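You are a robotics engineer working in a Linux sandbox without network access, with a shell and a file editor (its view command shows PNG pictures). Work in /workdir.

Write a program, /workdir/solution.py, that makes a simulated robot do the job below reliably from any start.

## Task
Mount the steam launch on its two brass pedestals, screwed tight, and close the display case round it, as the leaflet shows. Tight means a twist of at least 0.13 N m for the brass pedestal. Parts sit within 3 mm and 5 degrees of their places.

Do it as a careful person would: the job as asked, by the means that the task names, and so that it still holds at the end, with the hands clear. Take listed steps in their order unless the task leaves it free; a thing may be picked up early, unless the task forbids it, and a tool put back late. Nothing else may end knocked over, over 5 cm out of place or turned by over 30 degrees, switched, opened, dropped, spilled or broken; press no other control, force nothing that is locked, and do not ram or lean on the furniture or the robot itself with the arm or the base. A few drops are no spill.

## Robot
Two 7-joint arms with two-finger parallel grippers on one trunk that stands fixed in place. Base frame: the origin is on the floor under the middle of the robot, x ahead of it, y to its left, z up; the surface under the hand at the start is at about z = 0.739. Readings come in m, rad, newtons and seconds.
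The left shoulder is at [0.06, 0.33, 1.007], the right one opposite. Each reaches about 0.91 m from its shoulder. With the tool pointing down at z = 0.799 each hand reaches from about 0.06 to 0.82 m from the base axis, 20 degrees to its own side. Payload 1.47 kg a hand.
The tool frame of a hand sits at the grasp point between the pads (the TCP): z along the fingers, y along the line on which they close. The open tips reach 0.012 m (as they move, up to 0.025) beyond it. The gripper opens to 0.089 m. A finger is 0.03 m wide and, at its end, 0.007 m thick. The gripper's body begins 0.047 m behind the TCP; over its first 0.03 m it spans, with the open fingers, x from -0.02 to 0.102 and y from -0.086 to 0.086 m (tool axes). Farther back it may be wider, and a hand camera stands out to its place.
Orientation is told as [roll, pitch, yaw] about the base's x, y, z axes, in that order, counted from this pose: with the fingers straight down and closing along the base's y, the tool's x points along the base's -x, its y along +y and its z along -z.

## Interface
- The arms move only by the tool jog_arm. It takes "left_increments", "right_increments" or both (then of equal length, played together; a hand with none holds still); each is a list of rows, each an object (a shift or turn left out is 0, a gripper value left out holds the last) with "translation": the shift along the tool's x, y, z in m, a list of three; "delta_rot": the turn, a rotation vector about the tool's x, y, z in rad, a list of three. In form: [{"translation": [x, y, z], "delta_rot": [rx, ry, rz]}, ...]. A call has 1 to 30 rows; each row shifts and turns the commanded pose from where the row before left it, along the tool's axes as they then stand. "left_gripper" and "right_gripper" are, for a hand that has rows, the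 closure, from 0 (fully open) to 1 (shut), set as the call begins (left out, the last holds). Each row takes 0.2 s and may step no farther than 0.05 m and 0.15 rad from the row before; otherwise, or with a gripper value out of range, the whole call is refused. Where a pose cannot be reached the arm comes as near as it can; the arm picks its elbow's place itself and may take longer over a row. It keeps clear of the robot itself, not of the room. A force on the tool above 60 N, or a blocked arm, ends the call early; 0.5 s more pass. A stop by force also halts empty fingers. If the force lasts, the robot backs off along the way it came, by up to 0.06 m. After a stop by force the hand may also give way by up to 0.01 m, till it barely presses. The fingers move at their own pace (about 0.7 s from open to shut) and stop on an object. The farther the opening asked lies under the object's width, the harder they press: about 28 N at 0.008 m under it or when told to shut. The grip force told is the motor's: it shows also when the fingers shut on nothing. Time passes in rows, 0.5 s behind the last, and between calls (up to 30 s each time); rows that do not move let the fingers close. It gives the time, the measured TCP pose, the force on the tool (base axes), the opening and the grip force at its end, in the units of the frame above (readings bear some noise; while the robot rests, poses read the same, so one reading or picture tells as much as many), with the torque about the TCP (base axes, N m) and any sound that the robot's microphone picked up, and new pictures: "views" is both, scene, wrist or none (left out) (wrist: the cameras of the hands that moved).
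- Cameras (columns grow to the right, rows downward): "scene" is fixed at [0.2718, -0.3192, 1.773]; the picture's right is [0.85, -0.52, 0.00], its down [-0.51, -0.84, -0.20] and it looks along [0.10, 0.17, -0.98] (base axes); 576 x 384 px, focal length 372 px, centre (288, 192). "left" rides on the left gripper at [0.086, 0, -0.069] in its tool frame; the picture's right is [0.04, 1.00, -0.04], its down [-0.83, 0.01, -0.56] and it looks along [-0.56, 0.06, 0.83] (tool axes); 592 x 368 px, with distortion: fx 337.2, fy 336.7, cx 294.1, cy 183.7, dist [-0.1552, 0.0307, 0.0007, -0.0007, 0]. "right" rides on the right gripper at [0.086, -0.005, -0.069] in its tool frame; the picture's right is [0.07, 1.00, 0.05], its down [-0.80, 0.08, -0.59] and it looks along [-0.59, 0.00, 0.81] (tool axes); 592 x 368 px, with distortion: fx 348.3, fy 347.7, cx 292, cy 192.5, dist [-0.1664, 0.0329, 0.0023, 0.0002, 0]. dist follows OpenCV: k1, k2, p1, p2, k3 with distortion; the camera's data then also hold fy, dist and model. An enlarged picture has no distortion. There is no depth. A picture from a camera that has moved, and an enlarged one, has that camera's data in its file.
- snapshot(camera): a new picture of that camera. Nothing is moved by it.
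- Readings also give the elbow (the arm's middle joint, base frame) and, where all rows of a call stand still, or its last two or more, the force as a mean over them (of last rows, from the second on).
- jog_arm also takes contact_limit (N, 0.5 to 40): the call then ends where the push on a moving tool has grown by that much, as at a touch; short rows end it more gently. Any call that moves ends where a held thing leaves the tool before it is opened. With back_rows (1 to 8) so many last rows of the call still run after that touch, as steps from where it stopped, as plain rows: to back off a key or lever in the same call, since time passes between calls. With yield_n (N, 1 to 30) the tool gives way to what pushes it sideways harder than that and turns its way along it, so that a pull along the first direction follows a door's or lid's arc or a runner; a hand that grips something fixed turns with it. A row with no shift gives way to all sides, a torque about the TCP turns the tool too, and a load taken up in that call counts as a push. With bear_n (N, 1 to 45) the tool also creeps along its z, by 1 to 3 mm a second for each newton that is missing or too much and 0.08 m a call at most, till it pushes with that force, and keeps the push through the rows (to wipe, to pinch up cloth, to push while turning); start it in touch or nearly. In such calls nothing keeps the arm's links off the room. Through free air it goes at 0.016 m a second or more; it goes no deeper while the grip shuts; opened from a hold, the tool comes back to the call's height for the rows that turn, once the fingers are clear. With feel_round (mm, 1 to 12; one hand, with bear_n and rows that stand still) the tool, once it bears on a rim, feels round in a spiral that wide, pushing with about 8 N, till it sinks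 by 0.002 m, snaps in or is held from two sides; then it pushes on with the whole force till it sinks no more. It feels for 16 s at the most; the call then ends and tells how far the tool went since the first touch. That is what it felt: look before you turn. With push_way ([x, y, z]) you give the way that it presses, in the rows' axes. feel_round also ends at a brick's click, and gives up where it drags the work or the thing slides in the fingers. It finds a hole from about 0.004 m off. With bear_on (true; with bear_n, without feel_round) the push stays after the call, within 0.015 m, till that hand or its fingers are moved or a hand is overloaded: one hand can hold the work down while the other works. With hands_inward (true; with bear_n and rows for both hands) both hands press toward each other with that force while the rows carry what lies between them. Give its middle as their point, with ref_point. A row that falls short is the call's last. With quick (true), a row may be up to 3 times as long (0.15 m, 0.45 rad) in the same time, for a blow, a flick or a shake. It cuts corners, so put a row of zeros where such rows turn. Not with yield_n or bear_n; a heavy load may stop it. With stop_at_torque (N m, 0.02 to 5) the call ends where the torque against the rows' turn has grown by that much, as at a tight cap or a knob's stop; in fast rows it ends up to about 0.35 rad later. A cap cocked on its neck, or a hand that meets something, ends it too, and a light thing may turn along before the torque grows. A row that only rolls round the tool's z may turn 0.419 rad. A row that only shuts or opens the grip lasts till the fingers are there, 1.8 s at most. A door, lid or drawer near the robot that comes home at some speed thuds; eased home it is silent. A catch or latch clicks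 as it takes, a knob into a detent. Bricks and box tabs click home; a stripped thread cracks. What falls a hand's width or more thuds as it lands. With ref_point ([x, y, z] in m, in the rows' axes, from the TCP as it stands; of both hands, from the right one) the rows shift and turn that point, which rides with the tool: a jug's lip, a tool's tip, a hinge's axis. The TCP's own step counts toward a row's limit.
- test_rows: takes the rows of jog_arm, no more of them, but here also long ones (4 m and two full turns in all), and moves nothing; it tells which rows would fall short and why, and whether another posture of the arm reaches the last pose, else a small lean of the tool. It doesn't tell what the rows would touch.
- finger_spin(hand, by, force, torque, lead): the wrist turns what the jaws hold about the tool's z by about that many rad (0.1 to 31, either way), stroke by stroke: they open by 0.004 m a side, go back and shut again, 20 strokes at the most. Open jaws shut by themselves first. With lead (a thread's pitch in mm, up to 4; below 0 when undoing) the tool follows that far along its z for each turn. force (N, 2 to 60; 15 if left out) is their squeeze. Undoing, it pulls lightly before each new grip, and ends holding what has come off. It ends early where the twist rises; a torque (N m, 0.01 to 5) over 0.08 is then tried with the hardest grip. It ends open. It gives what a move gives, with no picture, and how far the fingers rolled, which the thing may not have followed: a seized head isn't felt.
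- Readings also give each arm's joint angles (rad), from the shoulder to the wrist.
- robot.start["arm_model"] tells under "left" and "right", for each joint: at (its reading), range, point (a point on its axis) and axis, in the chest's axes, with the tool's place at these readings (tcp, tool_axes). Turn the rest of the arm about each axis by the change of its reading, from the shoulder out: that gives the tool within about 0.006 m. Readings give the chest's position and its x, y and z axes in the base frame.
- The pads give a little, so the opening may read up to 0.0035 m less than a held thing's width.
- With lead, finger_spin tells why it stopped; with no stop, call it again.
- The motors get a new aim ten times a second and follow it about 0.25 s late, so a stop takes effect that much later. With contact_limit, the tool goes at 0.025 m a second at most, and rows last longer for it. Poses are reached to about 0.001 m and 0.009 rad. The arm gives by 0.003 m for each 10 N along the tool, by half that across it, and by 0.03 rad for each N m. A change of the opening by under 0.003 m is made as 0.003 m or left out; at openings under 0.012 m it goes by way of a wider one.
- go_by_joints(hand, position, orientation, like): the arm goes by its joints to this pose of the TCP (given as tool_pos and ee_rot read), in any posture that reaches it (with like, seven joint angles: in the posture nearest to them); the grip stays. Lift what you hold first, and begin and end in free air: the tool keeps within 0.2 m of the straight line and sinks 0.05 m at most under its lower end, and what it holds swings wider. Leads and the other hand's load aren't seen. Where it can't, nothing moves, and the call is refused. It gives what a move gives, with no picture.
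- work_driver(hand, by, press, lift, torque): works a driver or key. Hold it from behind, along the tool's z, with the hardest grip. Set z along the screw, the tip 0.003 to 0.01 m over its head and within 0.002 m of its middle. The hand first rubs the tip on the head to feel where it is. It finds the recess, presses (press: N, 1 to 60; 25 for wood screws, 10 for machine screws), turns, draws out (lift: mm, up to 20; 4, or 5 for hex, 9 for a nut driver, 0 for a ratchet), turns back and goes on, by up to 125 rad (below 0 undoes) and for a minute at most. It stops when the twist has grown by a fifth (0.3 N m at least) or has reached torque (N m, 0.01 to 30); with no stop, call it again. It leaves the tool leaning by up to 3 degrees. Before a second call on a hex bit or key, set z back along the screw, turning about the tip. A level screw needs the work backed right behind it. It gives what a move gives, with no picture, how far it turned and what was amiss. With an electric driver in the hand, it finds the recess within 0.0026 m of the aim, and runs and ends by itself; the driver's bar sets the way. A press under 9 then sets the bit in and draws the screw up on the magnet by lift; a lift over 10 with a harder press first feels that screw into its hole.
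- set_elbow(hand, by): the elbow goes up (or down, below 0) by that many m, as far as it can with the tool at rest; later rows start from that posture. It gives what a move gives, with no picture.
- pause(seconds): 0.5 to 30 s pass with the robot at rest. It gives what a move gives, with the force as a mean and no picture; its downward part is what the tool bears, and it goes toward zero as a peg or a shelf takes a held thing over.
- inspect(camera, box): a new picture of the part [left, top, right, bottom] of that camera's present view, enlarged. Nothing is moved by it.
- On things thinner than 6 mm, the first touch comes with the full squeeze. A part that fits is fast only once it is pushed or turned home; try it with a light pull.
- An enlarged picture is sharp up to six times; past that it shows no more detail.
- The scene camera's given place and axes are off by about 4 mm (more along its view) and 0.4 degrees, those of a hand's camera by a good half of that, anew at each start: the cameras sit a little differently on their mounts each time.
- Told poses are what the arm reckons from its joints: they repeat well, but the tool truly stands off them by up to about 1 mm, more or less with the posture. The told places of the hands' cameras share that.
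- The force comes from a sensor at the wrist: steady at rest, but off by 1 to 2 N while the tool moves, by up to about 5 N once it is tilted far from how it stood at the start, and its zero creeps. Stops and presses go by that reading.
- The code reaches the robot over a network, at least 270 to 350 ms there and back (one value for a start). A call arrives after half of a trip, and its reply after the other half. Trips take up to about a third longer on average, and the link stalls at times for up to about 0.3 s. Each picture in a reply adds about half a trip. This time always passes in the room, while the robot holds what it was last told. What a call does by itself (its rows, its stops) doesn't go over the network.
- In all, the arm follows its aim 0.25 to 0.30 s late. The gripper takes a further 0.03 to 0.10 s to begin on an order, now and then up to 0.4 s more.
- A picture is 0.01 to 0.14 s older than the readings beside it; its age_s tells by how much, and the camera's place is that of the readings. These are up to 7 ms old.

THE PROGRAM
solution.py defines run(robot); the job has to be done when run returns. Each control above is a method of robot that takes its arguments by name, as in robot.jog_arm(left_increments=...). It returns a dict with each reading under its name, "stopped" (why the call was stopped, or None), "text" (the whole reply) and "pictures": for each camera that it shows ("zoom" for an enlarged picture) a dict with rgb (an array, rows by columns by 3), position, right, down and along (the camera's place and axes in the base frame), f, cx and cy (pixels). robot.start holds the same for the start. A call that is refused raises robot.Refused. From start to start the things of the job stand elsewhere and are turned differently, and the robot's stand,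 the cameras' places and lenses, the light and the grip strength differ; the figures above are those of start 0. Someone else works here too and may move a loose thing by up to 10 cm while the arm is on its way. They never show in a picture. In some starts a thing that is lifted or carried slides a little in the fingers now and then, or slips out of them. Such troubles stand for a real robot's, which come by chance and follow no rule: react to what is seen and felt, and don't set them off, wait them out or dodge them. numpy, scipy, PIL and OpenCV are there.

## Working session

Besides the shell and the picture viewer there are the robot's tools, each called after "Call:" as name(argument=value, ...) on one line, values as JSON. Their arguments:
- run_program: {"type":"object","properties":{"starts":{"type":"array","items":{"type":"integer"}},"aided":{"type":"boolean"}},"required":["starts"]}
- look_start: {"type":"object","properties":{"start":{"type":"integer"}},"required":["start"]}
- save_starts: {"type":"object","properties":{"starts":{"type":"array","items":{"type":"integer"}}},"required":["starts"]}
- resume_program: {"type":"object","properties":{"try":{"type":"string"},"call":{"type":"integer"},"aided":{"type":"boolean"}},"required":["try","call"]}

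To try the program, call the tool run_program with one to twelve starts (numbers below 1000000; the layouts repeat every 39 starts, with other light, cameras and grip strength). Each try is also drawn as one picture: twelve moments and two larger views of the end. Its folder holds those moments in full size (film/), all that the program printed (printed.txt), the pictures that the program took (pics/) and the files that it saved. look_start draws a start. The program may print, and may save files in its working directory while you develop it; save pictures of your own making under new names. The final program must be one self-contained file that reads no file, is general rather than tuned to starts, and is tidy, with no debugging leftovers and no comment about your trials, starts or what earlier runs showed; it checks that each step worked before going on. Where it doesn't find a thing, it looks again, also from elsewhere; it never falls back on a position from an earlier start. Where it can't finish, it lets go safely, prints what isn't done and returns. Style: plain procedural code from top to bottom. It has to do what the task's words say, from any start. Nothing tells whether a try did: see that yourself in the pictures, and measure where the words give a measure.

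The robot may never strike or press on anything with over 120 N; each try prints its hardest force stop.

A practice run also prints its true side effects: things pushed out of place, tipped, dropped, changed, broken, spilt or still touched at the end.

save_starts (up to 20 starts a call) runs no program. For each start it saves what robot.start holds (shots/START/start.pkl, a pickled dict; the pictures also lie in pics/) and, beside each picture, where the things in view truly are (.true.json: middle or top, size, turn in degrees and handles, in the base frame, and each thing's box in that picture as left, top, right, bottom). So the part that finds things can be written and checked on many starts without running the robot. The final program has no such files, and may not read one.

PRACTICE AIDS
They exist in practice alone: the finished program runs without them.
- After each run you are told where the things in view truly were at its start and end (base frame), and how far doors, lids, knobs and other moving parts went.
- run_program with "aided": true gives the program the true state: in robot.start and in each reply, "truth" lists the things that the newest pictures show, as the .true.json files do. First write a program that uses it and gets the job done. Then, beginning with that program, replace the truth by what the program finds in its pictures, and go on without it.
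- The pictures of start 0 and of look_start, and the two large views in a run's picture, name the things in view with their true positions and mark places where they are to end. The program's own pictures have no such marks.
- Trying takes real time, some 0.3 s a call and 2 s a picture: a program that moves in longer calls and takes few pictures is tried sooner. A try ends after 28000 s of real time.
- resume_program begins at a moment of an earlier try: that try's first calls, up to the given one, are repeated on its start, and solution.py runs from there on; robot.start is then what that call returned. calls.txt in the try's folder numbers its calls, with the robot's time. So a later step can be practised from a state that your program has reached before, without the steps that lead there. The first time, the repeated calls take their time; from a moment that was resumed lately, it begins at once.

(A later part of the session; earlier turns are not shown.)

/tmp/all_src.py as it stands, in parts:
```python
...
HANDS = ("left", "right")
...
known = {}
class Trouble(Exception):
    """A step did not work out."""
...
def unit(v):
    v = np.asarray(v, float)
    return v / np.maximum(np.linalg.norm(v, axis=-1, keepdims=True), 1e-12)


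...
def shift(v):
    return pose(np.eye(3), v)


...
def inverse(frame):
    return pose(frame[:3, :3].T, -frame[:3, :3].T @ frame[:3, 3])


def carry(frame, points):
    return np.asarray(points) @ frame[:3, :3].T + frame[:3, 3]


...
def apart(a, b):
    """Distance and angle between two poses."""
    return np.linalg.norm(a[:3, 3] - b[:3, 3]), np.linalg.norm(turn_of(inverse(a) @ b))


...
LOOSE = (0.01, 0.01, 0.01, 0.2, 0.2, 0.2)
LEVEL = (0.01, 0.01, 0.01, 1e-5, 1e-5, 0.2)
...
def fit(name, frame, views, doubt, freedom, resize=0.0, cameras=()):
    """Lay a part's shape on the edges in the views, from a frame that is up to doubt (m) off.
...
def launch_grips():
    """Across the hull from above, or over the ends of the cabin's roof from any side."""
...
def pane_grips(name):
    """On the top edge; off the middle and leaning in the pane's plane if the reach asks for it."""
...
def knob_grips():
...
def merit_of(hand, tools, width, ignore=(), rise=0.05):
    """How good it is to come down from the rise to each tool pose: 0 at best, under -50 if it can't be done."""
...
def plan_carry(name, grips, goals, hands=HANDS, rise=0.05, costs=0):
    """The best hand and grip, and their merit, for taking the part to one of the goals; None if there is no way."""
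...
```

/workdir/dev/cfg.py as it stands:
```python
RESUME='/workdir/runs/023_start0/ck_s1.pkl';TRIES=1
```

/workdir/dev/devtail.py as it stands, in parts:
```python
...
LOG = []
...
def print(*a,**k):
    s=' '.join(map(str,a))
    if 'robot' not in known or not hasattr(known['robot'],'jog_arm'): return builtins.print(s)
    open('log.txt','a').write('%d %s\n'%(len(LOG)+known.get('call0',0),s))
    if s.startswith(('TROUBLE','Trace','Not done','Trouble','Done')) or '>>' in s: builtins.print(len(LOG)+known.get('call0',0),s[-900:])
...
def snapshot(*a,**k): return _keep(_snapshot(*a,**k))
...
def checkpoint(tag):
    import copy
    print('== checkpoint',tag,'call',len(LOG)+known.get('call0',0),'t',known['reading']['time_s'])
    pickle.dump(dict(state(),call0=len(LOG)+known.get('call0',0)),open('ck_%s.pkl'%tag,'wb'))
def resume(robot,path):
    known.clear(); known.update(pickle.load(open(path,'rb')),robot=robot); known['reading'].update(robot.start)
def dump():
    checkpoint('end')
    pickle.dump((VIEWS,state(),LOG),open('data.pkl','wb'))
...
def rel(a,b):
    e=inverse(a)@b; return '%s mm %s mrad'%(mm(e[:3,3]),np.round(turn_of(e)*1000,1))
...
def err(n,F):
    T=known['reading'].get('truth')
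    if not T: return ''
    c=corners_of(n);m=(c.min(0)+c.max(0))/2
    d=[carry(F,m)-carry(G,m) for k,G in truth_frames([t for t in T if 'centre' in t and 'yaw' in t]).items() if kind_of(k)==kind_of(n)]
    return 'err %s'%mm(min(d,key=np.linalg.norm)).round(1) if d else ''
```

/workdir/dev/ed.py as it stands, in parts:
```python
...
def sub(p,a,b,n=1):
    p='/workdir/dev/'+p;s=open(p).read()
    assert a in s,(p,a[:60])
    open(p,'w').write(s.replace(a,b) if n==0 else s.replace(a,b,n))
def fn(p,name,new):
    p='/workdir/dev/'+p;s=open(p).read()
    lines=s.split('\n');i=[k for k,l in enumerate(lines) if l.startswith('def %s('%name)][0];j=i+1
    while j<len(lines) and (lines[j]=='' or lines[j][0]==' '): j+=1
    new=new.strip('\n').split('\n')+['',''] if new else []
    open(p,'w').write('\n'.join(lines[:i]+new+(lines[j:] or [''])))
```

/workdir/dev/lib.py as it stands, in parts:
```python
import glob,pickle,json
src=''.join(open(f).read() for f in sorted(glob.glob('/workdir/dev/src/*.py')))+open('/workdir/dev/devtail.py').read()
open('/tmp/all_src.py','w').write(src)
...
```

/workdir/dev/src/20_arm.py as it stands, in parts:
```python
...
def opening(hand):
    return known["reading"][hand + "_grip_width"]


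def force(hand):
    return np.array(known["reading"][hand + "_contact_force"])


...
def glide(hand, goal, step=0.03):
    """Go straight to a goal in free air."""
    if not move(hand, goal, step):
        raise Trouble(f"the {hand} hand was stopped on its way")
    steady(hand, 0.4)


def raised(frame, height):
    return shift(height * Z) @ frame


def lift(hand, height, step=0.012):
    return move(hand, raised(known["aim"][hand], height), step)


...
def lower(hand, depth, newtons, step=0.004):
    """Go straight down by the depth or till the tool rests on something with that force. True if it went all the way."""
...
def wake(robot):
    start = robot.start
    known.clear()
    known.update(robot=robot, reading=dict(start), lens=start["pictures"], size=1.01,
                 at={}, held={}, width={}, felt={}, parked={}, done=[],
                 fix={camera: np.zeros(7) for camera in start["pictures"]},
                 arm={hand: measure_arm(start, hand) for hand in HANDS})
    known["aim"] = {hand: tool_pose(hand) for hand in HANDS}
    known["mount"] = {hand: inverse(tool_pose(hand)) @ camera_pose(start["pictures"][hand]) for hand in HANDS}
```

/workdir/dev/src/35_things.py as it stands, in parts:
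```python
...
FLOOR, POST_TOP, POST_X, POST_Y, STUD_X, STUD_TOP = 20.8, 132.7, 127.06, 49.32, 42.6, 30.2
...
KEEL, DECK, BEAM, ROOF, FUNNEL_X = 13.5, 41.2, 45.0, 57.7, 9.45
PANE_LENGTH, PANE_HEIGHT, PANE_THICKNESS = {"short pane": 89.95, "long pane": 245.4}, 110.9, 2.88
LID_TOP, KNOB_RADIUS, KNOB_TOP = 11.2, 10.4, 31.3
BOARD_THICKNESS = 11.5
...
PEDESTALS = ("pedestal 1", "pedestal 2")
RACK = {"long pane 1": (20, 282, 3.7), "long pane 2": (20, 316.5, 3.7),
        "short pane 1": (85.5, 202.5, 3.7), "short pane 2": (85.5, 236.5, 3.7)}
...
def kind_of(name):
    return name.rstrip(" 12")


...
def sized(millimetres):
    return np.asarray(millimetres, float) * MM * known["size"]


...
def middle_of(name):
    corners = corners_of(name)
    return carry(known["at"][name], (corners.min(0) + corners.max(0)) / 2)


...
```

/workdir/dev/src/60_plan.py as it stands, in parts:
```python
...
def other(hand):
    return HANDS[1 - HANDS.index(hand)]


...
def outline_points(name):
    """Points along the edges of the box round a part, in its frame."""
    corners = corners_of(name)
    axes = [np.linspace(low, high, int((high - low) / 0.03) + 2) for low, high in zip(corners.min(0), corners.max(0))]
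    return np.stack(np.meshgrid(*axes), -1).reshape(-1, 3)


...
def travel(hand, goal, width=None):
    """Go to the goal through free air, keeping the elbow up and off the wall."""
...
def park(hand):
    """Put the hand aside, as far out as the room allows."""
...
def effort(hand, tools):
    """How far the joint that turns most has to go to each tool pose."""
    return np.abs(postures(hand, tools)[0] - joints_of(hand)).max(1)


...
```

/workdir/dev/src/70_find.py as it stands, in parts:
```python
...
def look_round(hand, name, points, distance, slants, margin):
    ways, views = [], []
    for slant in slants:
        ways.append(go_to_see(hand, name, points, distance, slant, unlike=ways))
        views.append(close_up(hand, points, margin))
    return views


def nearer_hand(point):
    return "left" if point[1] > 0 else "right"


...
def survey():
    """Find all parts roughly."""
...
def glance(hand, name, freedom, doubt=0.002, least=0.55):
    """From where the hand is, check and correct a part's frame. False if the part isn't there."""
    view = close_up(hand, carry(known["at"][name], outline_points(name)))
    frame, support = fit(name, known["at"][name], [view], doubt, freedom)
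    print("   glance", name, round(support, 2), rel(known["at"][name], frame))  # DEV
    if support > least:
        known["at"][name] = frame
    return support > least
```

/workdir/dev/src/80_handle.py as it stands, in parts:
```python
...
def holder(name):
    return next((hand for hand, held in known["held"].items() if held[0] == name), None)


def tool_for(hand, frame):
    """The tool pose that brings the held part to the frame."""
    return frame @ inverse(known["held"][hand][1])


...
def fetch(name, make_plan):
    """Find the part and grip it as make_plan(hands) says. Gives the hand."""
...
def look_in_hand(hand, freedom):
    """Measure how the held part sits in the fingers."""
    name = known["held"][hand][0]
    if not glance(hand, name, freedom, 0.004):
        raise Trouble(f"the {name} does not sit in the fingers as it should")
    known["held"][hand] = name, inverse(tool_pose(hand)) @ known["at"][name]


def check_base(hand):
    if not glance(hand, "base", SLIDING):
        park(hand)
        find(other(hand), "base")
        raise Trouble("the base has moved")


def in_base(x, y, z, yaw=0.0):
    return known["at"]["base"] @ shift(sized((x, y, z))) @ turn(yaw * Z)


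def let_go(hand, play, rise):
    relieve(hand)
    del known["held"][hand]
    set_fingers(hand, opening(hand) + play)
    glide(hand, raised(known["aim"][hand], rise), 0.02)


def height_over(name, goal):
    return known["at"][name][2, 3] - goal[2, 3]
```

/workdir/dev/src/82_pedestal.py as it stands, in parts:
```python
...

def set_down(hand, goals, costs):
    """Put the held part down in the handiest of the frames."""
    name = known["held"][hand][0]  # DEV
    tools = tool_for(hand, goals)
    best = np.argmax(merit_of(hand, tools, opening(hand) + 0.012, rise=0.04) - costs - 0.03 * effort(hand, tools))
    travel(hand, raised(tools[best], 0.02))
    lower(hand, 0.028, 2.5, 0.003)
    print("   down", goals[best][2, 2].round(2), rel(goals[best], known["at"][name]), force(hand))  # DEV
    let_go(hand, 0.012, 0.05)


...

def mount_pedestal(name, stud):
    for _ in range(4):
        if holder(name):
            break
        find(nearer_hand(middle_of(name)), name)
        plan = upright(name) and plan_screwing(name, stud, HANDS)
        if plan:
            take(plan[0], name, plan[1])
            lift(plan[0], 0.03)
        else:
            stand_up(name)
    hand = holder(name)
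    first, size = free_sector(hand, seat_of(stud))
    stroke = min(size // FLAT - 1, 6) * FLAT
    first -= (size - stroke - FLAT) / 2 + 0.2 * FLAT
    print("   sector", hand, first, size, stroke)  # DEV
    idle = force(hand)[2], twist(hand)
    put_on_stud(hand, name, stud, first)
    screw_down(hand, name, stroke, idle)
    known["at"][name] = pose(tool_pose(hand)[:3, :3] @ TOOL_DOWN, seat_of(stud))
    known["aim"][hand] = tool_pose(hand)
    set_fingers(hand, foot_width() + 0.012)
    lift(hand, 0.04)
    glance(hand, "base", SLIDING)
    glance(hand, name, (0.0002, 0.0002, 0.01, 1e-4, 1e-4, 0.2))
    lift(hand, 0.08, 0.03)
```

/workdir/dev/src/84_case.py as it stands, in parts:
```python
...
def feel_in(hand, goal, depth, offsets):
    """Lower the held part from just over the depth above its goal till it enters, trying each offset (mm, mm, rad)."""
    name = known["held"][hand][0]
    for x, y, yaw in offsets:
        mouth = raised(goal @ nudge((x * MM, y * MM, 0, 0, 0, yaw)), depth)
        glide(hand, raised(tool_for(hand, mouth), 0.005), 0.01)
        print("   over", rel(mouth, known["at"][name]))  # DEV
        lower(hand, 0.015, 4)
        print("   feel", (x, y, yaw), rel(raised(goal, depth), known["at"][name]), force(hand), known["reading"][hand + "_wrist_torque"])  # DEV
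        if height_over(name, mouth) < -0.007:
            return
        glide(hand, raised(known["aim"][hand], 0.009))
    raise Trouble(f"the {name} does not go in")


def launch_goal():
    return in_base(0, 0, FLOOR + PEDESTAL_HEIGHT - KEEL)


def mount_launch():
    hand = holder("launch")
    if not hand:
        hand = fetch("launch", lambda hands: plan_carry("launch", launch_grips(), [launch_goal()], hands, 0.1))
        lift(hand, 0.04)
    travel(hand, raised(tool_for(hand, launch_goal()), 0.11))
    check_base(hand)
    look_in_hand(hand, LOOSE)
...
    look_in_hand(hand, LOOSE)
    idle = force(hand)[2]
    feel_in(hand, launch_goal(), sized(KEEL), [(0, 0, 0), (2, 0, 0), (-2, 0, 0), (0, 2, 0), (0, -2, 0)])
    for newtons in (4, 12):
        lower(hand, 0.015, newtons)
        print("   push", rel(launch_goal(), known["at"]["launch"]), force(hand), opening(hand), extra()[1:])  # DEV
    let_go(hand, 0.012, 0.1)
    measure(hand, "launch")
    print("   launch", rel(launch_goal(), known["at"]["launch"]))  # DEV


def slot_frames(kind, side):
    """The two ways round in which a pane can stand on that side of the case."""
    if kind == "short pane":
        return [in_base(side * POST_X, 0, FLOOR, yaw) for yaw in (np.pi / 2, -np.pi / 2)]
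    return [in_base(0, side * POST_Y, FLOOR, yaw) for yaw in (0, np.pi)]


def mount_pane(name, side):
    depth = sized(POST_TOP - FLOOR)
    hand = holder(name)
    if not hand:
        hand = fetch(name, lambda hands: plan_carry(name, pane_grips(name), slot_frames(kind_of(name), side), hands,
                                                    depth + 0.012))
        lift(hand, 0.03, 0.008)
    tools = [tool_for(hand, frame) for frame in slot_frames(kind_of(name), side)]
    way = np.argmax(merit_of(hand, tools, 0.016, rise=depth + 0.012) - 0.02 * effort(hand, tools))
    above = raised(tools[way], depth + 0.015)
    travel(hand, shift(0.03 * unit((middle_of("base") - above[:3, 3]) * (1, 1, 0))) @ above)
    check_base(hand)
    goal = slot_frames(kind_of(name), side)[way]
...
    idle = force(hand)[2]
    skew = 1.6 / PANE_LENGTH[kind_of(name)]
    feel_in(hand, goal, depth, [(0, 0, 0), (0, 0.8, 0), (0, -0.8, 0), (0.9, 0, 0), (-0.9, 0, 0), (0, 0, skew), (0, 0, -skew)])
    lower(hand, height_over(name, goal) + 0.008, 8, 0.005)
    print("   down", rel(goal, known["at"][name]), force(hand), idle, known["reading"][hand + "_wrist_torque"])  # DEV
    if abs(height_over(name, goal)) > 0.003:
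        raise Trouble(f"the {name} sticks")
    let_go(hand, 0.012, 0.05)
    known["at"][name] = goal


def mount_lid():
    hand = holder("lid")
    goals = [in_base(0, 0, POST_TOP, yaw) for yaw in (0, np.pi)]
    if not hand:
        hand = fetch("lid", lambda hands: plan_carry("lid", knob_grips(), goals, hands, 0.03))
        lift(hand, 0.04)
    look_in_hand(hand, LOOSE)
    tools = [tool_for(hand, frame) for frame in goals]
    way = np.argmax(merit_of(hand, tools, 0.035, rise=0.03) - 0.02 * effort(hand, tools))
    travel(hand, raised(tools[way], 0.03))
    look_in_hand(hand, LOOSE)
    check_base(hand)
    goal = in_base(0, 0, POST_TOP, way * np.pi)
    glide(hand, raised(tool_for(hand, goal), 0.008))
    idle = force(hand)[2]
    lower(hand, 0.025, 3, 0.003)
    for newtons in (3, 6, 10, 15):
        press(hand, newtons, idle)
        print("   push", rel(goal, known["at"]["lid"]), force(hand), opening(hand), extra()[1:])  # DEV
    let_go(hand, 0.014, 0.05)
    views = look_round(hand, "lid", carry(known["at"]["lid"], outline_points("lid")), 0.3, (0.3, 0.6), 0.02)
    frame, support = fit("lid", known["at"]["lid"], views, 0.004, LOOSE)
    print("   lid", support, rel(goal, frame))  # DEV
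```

```bash
cd /workdir/runs; cat 025*/log.txt | grep -v plan | cut -c1-170
```

```text
302 measure short pane 2 left 0.92 err [0.2 0.3 0.1] 1.0
304    glance short pane 2 0.86 [ 0.   -0.01  0.  ] mm [ 0.  0. -0.] mrad
307    grip short pane 2 left 2.9 2.88 [ 0.15  0.36 -0.71] mm [-2.9  0.7  4.2] mrad
310    glance base 0.91 [0.46 0.54 0.  ] mm [-0. -0. -1.] mrad
312    over [0.27 0.23 4.96] mm [ 3.  -2.3  4.2] mrad
313    feel (0, 0, 0) [ 0.65 -0.   -9.64] mm [ 3.  -4.3  4.2] mrad [ 0.6  0.6 -0.5] [-0.06, 0.1, -0.01]
317    down [ 0.74 -0.08  0.21] mm [ 2.  -1.3  1.2] mrad [-1.3  2.7  8.7] -0.6 [-0.07, 0.24, -0.05]
320 == checkpoint s2 call 320 t 762.9
324 measure long pane 1 left 0.96 err [0.1 0.3 0.4] 1.0
326    glance long pane 1 0.7 [ 0.   -0.08  0.  ] mm [-0.  0.  0.] mrad
329    grip long pane 1 left 2.9 2.88 [ 0.33 -0.23  0.35] mm [-0.6  3.4  1.1] mrad
332    glance base 0.92 [-0.02  0.56 -0.  ] mm [ 0.   0.  -1.1] mrad
334    over [-0.2   0.52  4.62] mm [-0.   0.4 -1.2] mrad
339    feel (0, 0, 0) [-0.3  -0.07 -9.18] mm [-0.   0.4 -1.2] mrad [ 0.1  0.5 -0.5] [-0.07, 0.06, 0.01]
343    down [0.15 0.09 0.47] mm [-0.  -1.6 -1.2] mrad [-2.8  3.7  8.6] -0.6 [0.03, 0.16, 0.0]
346 == checkpoint l1 call 346 t 811.3
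350 measure long pane 2 left 0.97 err [0.8 0.2 0.2] 1.0
352    glance long pane 2 0.87 [-0.   0.3  0. ] mm [-0.  0.  0.] mrad
355    grip long pane 2 left 2.9 2.88 [ 0.12  0.38 -0.35] mm [ 1.8 -0.1  2.4] mrad
358    glance base 0.82 [-0.48  0.26 -0.  ] mm [ 0.  -0.  -1.7] mrad
360    over [-0.92  1.35  5.83] mm [ 4.   1.9 -1.5] mrad
363    feel (0, 0, 0) [-0.27  0.8  -1.47] mm [ 2.   2.9 -3.5] mrad [-0.6 -1.6  3.2] [0.04, 0.23, 0.0]
365    over [-0.6  -0.18  4.53] mm [-9.   0.9 -1.5] mrad
369    feel (0, 0.8, 0) [-0.3   0.08 -2.77] mm [-5.   6.9 -3.5] mrad [ 1.2 -2.4  4.2] [0.25, 0.11, -0.03]
371    over [-0.1  -0.11  4.73] mm [ 5.   1.9 -3.5] mrad
374    feel (0, -0.8, 0) [ 0.44 -0.64 -2.97] mm [ 5.   3.9 -1.5] mrad [ 1.3 -1.6  3.2] [-0.06, 0.12, 0.03]
376    over [ 0.59 -0.08  5.43] mm [ 3.   1.9 -3.5] mrad
377    feel (0.9, 0, 0) [ 0.84  0.13 -9.77] mm [ 2.   1.9 -1.5] mrad [ 0.2  0.5 -1.3] [-0.15, 0.23, 0.04]
381    down [1.59 0.41 0.48] mm [ 4.  -3.1 -2.5] mrad [-2.1  4.7  7.7] -1.2 [-0.12, 0.23, 0.05]
384 == checkpoint l2 call 384 t 878.8
389    hunt lid 0.02 [   1. -330.    2.] 1.0
389 measure lid right 0.94 err [0.5 0.2 1.2] 1.0
392    glance lid 0.98 [ 0.29  0.4  -0.19] mm [-0.  0.  0.] mrad
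395    grip lid right 20.8 20.79 [0.02 0.16 0.23] mm [ 3.4 -6.9 -6. ] mrad
397    glance lid 0.97 [ 0.35 -0.03 -0.43] mm [-12.8  -2.8  -3.8] mrad
399    glance lid 0.95 [-0.34  0.02  0.28] mm [1.4 1.  0. ] mrad
400    glance base 0.83 [ 0.18 -0.29  0.  ] mm [0.  0.  3.1] mrad
404    push [ 0.21  0.07 -5.89] mm [ 0.5  2.3 -1.6] mrad [-1.5 -1.3  4.1] 0.0208 []
405    push [ 0.21  0.07 -5.89] mm [ 0.5  2.3 -1.6] mrad [-2.4 -1.9  6.2] 0.0208 []
407    push [ 0.34 -0.05 -5.89] mm [-2.5 -0.7 -1.6] mrad [-3.2 -1.9 11. ] 0.0208 []
409    push [ 0.42 -0.17 -5.99] mm [-2.5 -0.7 -1.6] mrad [-4.7 -3.1 14.8] 0.0208 []
416    lid 0.9534467323187108 [-0.68  0.37 -5.63] mm [ 0.9 -2.9 -1.7] mrad
416 == checkpoint lid call 416 t 943.0
418    elbow right [44.56 66.71  7.99] 950.4
418 == checkpoint end call 418 t 950.4
```

View /workdir/runs/025_start0/film.png

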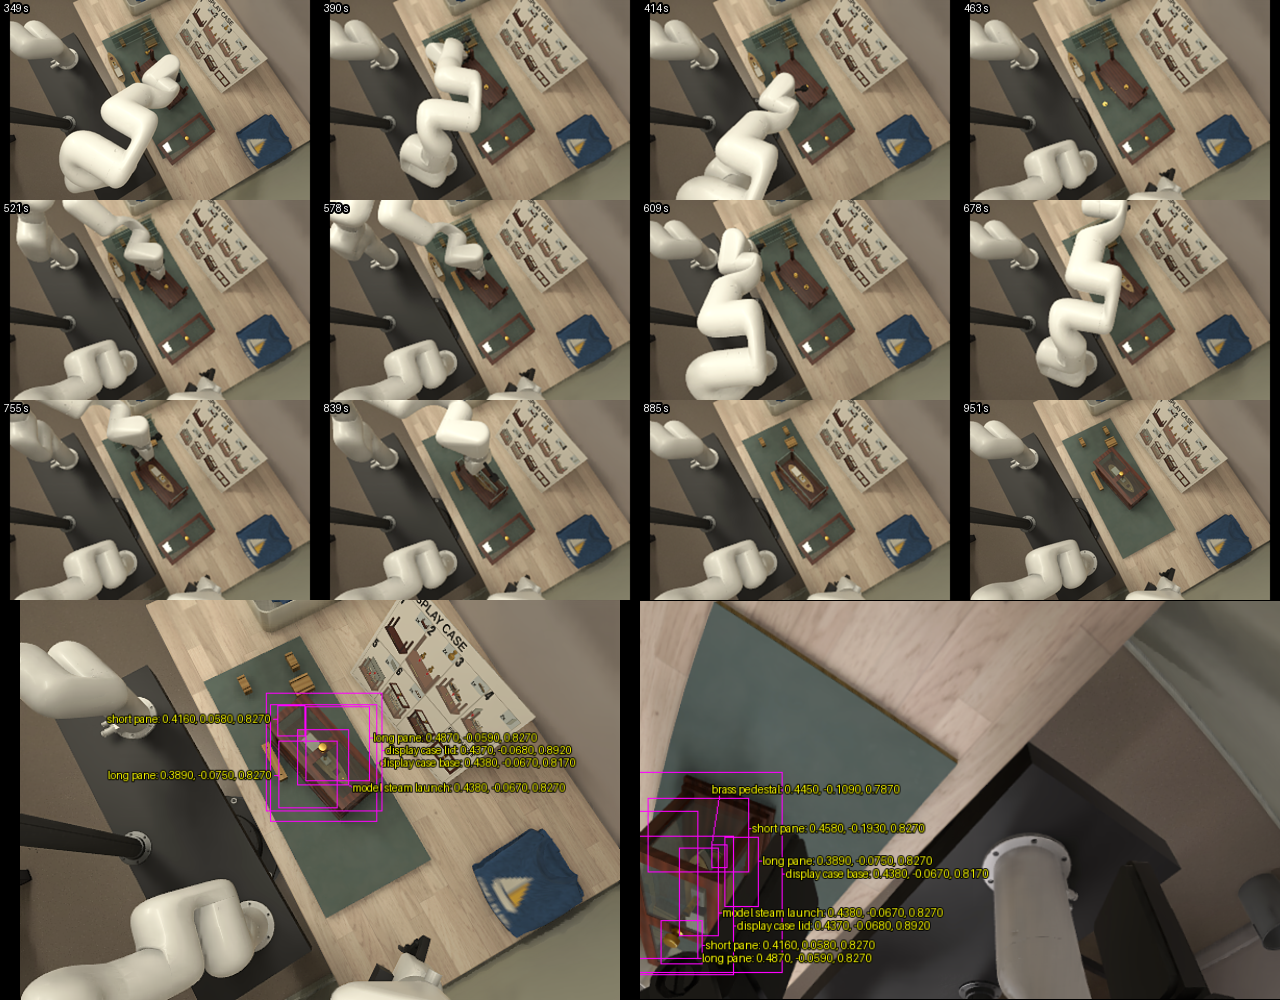

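```bash
cd /workdir/dev; python3 - <<'E'
from ed import *
sub('src/35_things.py','LID_TOP, KNOB_RADIUS, KNOB_TOP = 11.2, 10.4, 31.3','LID_TOP, LID_REBATE, KNOB_RADIUS, KNOB_TOP = 11.2, 6.5, 10.4, 31.3')
sub('src/80_handle.py','def height_over(','''def handiest(hand, goals, rise, costs=0):
    """Which of the frames the hand can best bring its part to."""
    tools = tool_for(hand, np.array(goals))
    return np.argmax(merit_of(hand, tools, opening(hand) + 0.012, rise=rise) - costs - 0.03 * effort(hand, tools))


def confirm(hand, name, goal):
    """Look whether a part that was let go sits at its goal in the case."""
    wanted = inverse(known["at"]["base"]) @ goal
    known["at"][name] = goal
    views = look_round(hand, name, carry(goal, outline_points(name)), 0.28, (0.35, 0.65), 0.03)
    base, base_support = fit("base", known["at"]["base"], views, 0.003, LEVEL)
    frame, support = fit(name, base @ wanted, views, 0.0015, LOOSE)
    distance, angle = apart(base @ wanted, frame)
    print("confirm", name, round(base_support, 2), round(support, 2), rel(base @ wanted, frame))  # DEV
    if min(support, base_support) < 0.5 or distance > 0.0025 or angle > 0.05:
        raise Trouble(f"the {name} does not sit in its place")
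    base[2, 3] = known["at"]["base"][2, 3]
    known["at"].update({"base": base, name: base @ wanted})


def height_over(''')
fn('src/82_pedestal.py','set_down','''
def set_down(hand, goals, costs):
    name = known["held"][hand][0]  # DEV
    goal = goals[handiest(hand, goals, 0.04, costs)]
    travel(hand, raised(tool_for(hand, goal), 0.02))
    lower(hand, 0.028, 2.5)
    print("   down", goal[2, 2].round(2), rel(goal, known["at"][name]), force(hand))  # DEV
    let_go(hand, 0.012, 0.05)
''')
fn('src/84_case.py','mount_launch','''
def mount_launch(name):
    hand = holder(name)
    if not hand:
        hand = fetch(name, lambda hands: plan_carry(name, launch_grips(), [launch_goal()], hands, 0.1))
        lift(hand, 0.04)
    travel(hand, raised(tool_for(hand, launch_goal()), 0.11))
    check_base(hand)
    look_in_hand(hand, LOOSE)
    glide(hand, raised(tool_for(hand, launch_goal()), 0.035))
    look_in_hand(hand, LOOSE)
    feel_in(hand, launch_goal(), sized(KEEL), [(0, 0, 0), (2, 0, 0), (-2, 0, 0), (0, 2, 0), (0, -2, 0)])
    lower(hand, 0.015, 10)
    print("   push", rel(launch_goal(), known["at"][name]), force(hand))  # DEV
    let_go(hand, 0.012, 0.1)
    confirm(hand, name, launch_goal())
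''')
fn('src/84_case.py','mount_pane','''
def plan_pane(name, side, hands=HANDS):
    return plan_carry(name, pane_grips(name), slot_frames(name, side), hands, sized(POST_TOP - FLOOR) + 0.012)


def slide_pane_in(name, side):
    depth = sized(POST_TOP - FLOOR)
    hand = holder(name)
    if not hand:
        hand = fetch(name, lambda hands: plan_pane(name, side, hands))
        lift(hand, depth + 0.01 if height_over(name, known["at"]["base"]) > 0.016 else 0.03, 0.008)
    way = handiest(hand, slot_frames(name, side), depth + 0.012)
    above = raised(tool_for(hand, slot_frames(name, side)[way]), depth + 0.015)
    travel(hand, shift(0.03 * unit((middle_of("base") - above[:3, 3]) * (1, 1, 0))) @ above)
    check_base(hand)
    goal = slot_frames(name, side)[way]
    glide(hand, raised(tool_for(hand, goal), depth + 0.015))
    true_hold(hand)  # DEV
    skew = 1.6 / PANE_LENGTH[kind_of(name)]
    feel_in(hand, goal, depth, [(0, 0, 0), (0, 0.8, 0), (0, -0.8, 0), (0.9, 0, 0), (-0.9, 0, 0), (0, 0, skew), (0, 0, -skew)])
    lower(hand, height_over(name, goal) + 0.008, 8, 0.005)
    print("   down", rel(goal, known["at"][name]), force(hand), known["reading"][hand + "_wrist_torque"])  # DEV
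    if height_over(name, goal) > 0.012:
        lift(hand, depth + 0.015 - height_over(name, goal), 0.008)
        raise Trouble(f"the {name} sticks")
    let_go(hand, 0.012, 0.05)
    confirm(hand, name, goal)


def mount_pane(name):
    """Put a pane in the side that suits it and its twin; a side that is hard to reach is served from the other."""
    twin = next(pane for pane in RACK if pane != name and kind_of(pane) == kind_of(name))
    if name not in known["side"]:
        merit = {(pane, side): (plan_pane(pane, side) or (0, 0, -9))[2] for pane in (name, twin) for side in (-1, 1)}
        side = max((-1, 1), key=lambda side: merit[name, side] + merit[twin, -side])
        if min(merit[name, side], merit[twin, -side]) < -2:
            side = min((-1, 1), key=lambda side: merit[name, side])
            known["via"].add(name)
        known["side"].update({name: side, twin: -side})
    if name in known["via"]:
        slide_pane_in(name, -known["side"][name])
        known["via"].remove(name)
    slide_pane_in(name, known["side"][name])
''')
sub('src/84_case.py','def slot_frames(kind, side):','def slot_frames(name, side):')
sub('src/84_case.py','    if kind == "short pane":','    if "short" in name:')
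fn('src/84_case.py','mount_lid','''
def lid_goals():
    return [in_base(0, 0, POST_TOP - LID_REBATE, yaw) for yaw in (0, np.pi)]


def mount_lid(name):
    hand = holder(name)
    if not hand:
        hand = fetch(name, lambda hands: plan_carry(name, knob_grips(), lid_goals(), hands, 0.035))
        lift(hand, 0.04)
    look_in_hand(hand, LOOSE)
    way = handiest(hand, lid_goals(), 0.035)
    travel(hand, raised(tool_for(hand, lid_goals()[way]), 0.035))
    look_in_hand(hand, LOOSE)
    check_base(hand)
    goal = lid_goals()[way]
    feel_in(hand, goal, sized(LID_REBATE), [(0, 0, 0), (0, 1.2, 0), (0, -1.2, 0), (1.2, 0, 0), (-1.2, 0, 0)])
    lower(hand, 0.01, 10)
    print("   push", rel(goal, known["at"][name]), force(hand))  # DEV
    let_go(hand, 0.014, 0.05)
    confirm(hand, name, goal)
''')
sub('src/84_case.py','if height_over(name, mouth) < -0.007:','if height_over(name, mouth) < -min(0.007, 0.7 * depth):')
sub('src/82_pedestal.py','def mount_pedestal(name, stud):\n','def mount_pedestal(name):\n    stud = 1 if name == PEDESTALS[0] else -1\n')
sub('src/82_pedestal.py','''    hand = holder(name)
    first''','''    hand = holder(name)
    if not hand:
        raise Trouble(f"the {name} does not stay on its foot")
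    first''')
sub('src/20_arm.py','done=[],','done=[], side={}, via=set(),')
sub('src/70_find.py','print("   glance", name, round(support, 2), rel(known["at"][name], frame))','print("   glance", name, round(support, 2), rel(known["at"][name], frame), err(name, frame))')
open('devtail.py','a').write('''
def true_hold(h):
    if 'truth' in known['reading']:
        n=known['held'][h][0];snapshot(h)
        print('   hold',n,err(n,known['at'][n]),[(t.get('tilt'),t['yaw']) for t in known['reading']['truth'] if t['name']==kind_of(n) and np.linalg.norm(t['centre']-middle_of(n))<.03])
''')
E
cat > src/99_run.py <<'E'


# ---------------------------------------------------------------- the job

def insist(step, *arguments):
    """Do a step, and again from wherever it went wrong."""
    for left in range(ATTEMPTS - 1, -1, -1):
        try:
            return step(*arguments)
        except (Trouble, known["robot"].Refused) as trouble:
            print(f"Trouble: {trouble}")
            if not left:
                raise
E
cat > exp9.py <<'E'

def run(robot):
  import traceback
  try:
    if RESUME: resume(robot,RESUME)
    else: wake(robot);survey();checkpoint('survey')
    near=nearer_hand(middle_of('base'))
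    for tag,f,*a in [('cal1',calibrate,near),('cal2',calibrate,other(near)),('plate',find_plate,near),('panes',find_panes),('p1',mount_pedestal,'pedestal 1'),('p2',mount_pedestal,'pedestal 2'),('launch',mount_launch,'launch'),
      ('s1',mount_pane,'short pane 1'),('s2',mount_pane,'short pane 2'),('l1',mount_pane,'long pane 1'),('l2',mount_pane,'long pane 2'),('lid',mount_lid,'lid')]:
        if tag in known['done']: continue
        for k in range(TRIES):
            try: f(*a);break
            except Trouble as e:
                print('TROUBLE',e);checkpoint('t%d'%(len(LOG)+known.get('call0',0)))
        else: return
        known['done'].append(tag);checkpoint(tag)
    for h in HANDS: park(h)
    print('Done')
  except Exception: print(traceback.format_exc())
  finally: dump()
E
./res.sh none 3
```

```text
(no output)
```

Call:
run_program(starts=[1,2,3,4], aided=true)

```text
start 1: the program ran to its end; ended at 4031 s after 2361 calls; force stops 0; side effects: none; picture: runs/026_start1/film.png
truly, at the start (base frame, m): display case base middle [0.571, -0.05, 0.828], turned -96.0 degrees; model steam launch middle [0.438, 0.121, 0.783], turned -138.0 degrees; display case lid middle [0.516, -0.354, 0.777], turned 77.0 degrees; long pane middle [0.615, 0.268, 0.821], turned -13.0 degrees; short pane middle [0.662, 0.174, 0.821], turned -13.0 degrees; long pane middle [0.607, 0.235, 0.821], turned -13.0 degrees; short pane middle [0.654, 0.14, 0.821], turned -13.0 degrees; brass pedestal middle [0.433, -0.128, 0.773], turned 105.0 degrees; brass pedestal middle [0.405, -0.306, 0.773], turned 68.0 degrees; display case project board middle [0.524, -0.039, 0.766], turned -103.0 degrees
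truly, at the end (base frame, m): display case base middle [0.559, -0.069, 0.828], turned -100.0 degrees; model steam launch middle [0.56, -0.069, 0.838], turned -100.0 degrees; display case lid middle [0.517, -0.357, 0.777], turned 77.0 degrees; long pane middle [0.616, 0.265, 0.821], turned -13.0 degrees; short pane middle [0.663, 0.173, 0.821], turned -13.0 degrees; long pane middle [0.608, 0.232, 0.821], turned -13.0 degrees; short pane middle [0.528, -0.166, 0.827], turned -59.0 degrees; brass pedestal middle [0.567, -0.027, 0.797], turned 40.0 degrees; display case project board middle [0.526, -0.041, 0.766], turned -103.0 degrees; display case leaflet middle [0.815, -0.142, 0.882], turned -99.0 degrees
188 TROUBLE the pedestal 1 does not get tight
233 TROUBLE the pedestal 1 is not to be found
355 TROUBLE the pedestal 2 slipped out of the fingers
2269 TROUBLE the short pane 1 does not sit in its place
2321 TROUBLE the short pane 1 is not to be found
2361 TROUBLE the short pane 1 is not to be found

start 2: the program ran to its end; ended at 646 s after 285 calls; force stops 0; side effects: end pane is still touched; picture: runs/026_start2/film.png
truly, at the start (base frame, m): display case base middle [0.517, 0.122, 0.809], turned -81.0 degrees; model steam launch middle [0.278, 0.094, 0.771], turned 105.0 degrees; display case lid middle [0.43, -0.168, 0.759], turned -174.0 degrees; long pane middle [0.454, 0.421, 0.802], turned 3.0 degrees; short pane middle [0.523, 0.344, 0.802], turned 3.0 degrees; long pane middle [0.455, 0.387, 0.802], turned 3.0 degrees; short pane middle [0.524, 0.312, 0.802], turned 3.0 degrees; brass pedestal middle [0.316, 0.241, 0.756], turned 74.0 degrees; brass pedestal middle [0.363, -0.027, 0.759], turned 153.0 degrees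; display case project board middle [0.45, 0.108, 0.749], turned -87.0 degrees
truly, at the end (base frame, m): display case base middle [0.518, 0.188, 0.821], turned -75.0 degrees; model steam launch middle [0.518, 0.187, 0.831], turned -75.0 degrees; display case lid middle [0.431, -0.167, 0.759], turned -174.0 degrees; long pane middle [0.454, 0.421, 0.802], turned 3.0 degrees; short pane middle [0.523, 0.349, 0.802], turned 3.0 degrees; long pane middle [0.456, 0.389, 0.802], turned 3.0 degrees; short pane middle [0.545, 0.212, 0.977], turned 18.0 degrees; brass pedestal middle [0.507, 0.23, 0.794], turned 31.0 degrees; brass pedestal middle [0.529, 0.149, 0.788], turned -70.0 degrees; display case project board middle [0.45, 0.11, 0.749], turned -87.0 degrees; display case leaflet middle [0.766, 0.055, 0.865], turned -94.0 degrees
254 TROUBLE the short pane 1 does not sit in its place
284 TROUBLE the base has moved
285    [285] >> left hand out of reach, approached as far as the arm can: row 13 (row 13: the arm would meet the other arm; short by 0.013 m and 0.0 rad)
285 TROUBLE the left hand was stopped on its way

start 3: the program ran to its end; ended at 3534 s after 2376 calls; force stops 1, the hardest at 72 N; side effects: none; picture: runs/026_start3/film.png
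truly, at the start (base frame, m): display case base middle [0.621, 0.051, 0.815], turned -72.0 degrees; model steam launch middle [0.412, 0.113, 0.769], turned 76.0 degrees; display case lid middle [0.622, -0.261, 0.763], turned 21.0 degrees; long pane middle [0.514, 0.371, 0.808], turned 13.0 degrees; short pane middle [0.6, 0.305, 0.808], turned 13.0 degrees; long pane middle [0.522, 0.337, 0.808], turned 13.0 degrees; short pane middle [0.608, 0.271, 0.808], turned 13.0 degrees; brass pedestal middle [0.445, -0.057, 0.759], turned 71.0 degrees; brass pedestal middle [0.569, -0.097, 0.759], turned -2.0 degrees; display case project board middle [0.568, 0.045, 0.751], turned -77.0 degrees
truly, at the end (base frame, m): display case base middle [0.626, 0.054, 0.815], turned -72.0 degrees; model steam launch middle [0.392, 0.12, 0.769], turned 104.0 degrees; display case lid middle [0.623, -0.258, 0.763], turned 20.0 degrees; long pane middle [0.52, 0.374, 0.808], turned 12.0 degrees; short pane middle [0.605, 0.309, 0.808], turned 12.0 degrees; long pane middle [0.538, 0.34, 0.808], turned 12.0 degrees; short pane middle [0.613, 0.274, 0.808], turned 12.0 degrees; brass pedestal middle [0.613, 0.096, 0.784], turned 65.0 degrees; brass pedestal middle [0.64, 0.011, 0.784], turned 83.0 degrees; folded blue club t-shirt middle [1.016, -0.398, 0.765], turned -76.0 degrees; folded blue club t-shirt middle [1.024, -0.392, 0.745], turned -78.0 degrees; display case leaflet middle [0.885, 0.123, 0.867], turned -83.0 degrees
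2208 TROUBLE the left hand was stopped on its way
2368 TROUBLE the right hand finds no view of the launch
2372 TROUBLE the right hand finds no view of the launch
2376 TROUBLE the right hand finds no view of the launch

start 4: the program ran to its end; ended at 702 s after 322 calls; force stops 0; side effects: the hand isn't clear of end pane; picture: runs/026_start4/film.png
truly, at the start (base frame, m): display case base middle [0.552, 0.135, 0.824], turned -99.0 degrees; model steam launch middle [0.363, 0.029, 0.795], turned -96.0 degrees; display case lid middle [0.597, -0.212, 0.771], turned 107.0 degrees; long pane middle [0.521, 0.453, 0.817], turned 1.0 degrees; short pane middle [0.592, 0.371, 0.817], turned 1.0 degrees; long pane middle [0.521, 0.418, 0.817], turned 1.0 degrees; short pane middle [0.593, 0.335, 0.817], turned 1.0 degrees; brass pedestal middle [0.35, 0.251, 0.767], turned -23.0 degrees; brass pedestal middle [0.462, -0.192, 0.767], turned -17.0 degrees; display case project board middle [0.509, 0.122, 0.76], turned -89.0 degrees
truly, at the end (base frame, m): display case base middle [0.556, 0.149, 0.824], turned -98.0 degrees; model steam launch middle [0.556, 0.149, 0.835], turned -98.0 degrees; display case lid middle [0.598, -0.213, 0.771], turned 107.0 degrees; long pane middle [0.522, 0.452, 0.817], turned 1.0 degrees; short pane middle [0.593, 0.37, 0.817], turned 1.0 degrees; long pane middle [0.523, 0.418, 0.817], turned 1.0 degrees; short pane middle [0.574, 0.251, 0.831], turned -8.0 degrees; brass pedestal middle [0.563, 0.193, 0.793], turned -78.0 degrees; brass pedestal middle [0.55, 0.105, 0.793], turned 133.0 degrees; display case project board middle [0.51, 0.121, 0.76], turned -89.0 degrees; display case leaflet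 middle [0.834, 0.214, 0.876], turned -86.0 degrees; blue club t-shirt middle [0.741, 0.669, 0.782], its own corners (two of the hem, then the upper outer ends) [[0.743, 0.749, 0.749], [0.763, 0.674, 0.748], [0.643, 0.65, 0.748], [0.812, 0.731, 0.75]], the middle of its top edge [0.69, 0.575, 0.748], 17% lying open; laundry basket middle [0.73, 0.677, 0.787], turned -179.0 degrees
285 TROUBLE the short pane 1 does not sit in its place
312 TROUBLE the short pane 1 does not sit in its place
322 TROUBLE the fingers missed the short pane 1
```

```bash
cd /workdir; ls; ls dev dev/src; wc -l dev/src/*.py; ls runs | tail -8
```

```text
__pycache__
dev
pics
runs
shots
solution.py
start0
dev:
cfg.py
common.py
devtail.py
ed.py
exp1.py
exp10.py
exp2.py
exp3.py
exp4.py
exp5.py
exp6.py
exp7.py
exp8.py
exp9.py
lib.py
lib0.py
m1.py
m2.py
m3.py
m4.py
meas.py
mk.sh
mont.py
res.sh
shapes0.py
show.py
src
t1.py
t2.py
t3.py
t4.py
t5.py
t6.py

dev/src:
00_head.py
10_geom.py
20_arm.py
30_solids.py
35_things.py
40_camera.py
45_colour.py
50_fit.py
60_plan.py
65_grips.py
70_find.py
80_handle.py
82_pedestal.py
84_case.py
99_run.py
   26 dev/src/00_head.py
   69 dev/src/10_geom.py
  192 dev/src/20_arm.py
   67 dev/src/30_solids.py
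  118 dev/src/35_things.py
   92 dev/src/40_camera.py
  148 dev/src/45_colour.py
  115 dev/src/50_fit.py
  212 dev/src/60_plan.py
  118 dev/src/65_grips.py
  175 dev/src/70_find.py
  101 dev/src/80_handle.py
  182 dev/src/82_pedestal.py
  113 dev/src/84_case.py
   13 dev/src/99_run.py
 1741 total
022_start0
023_start0
024_start0
025_start0
026_start1
026_start2
026_start3
026_start4
```

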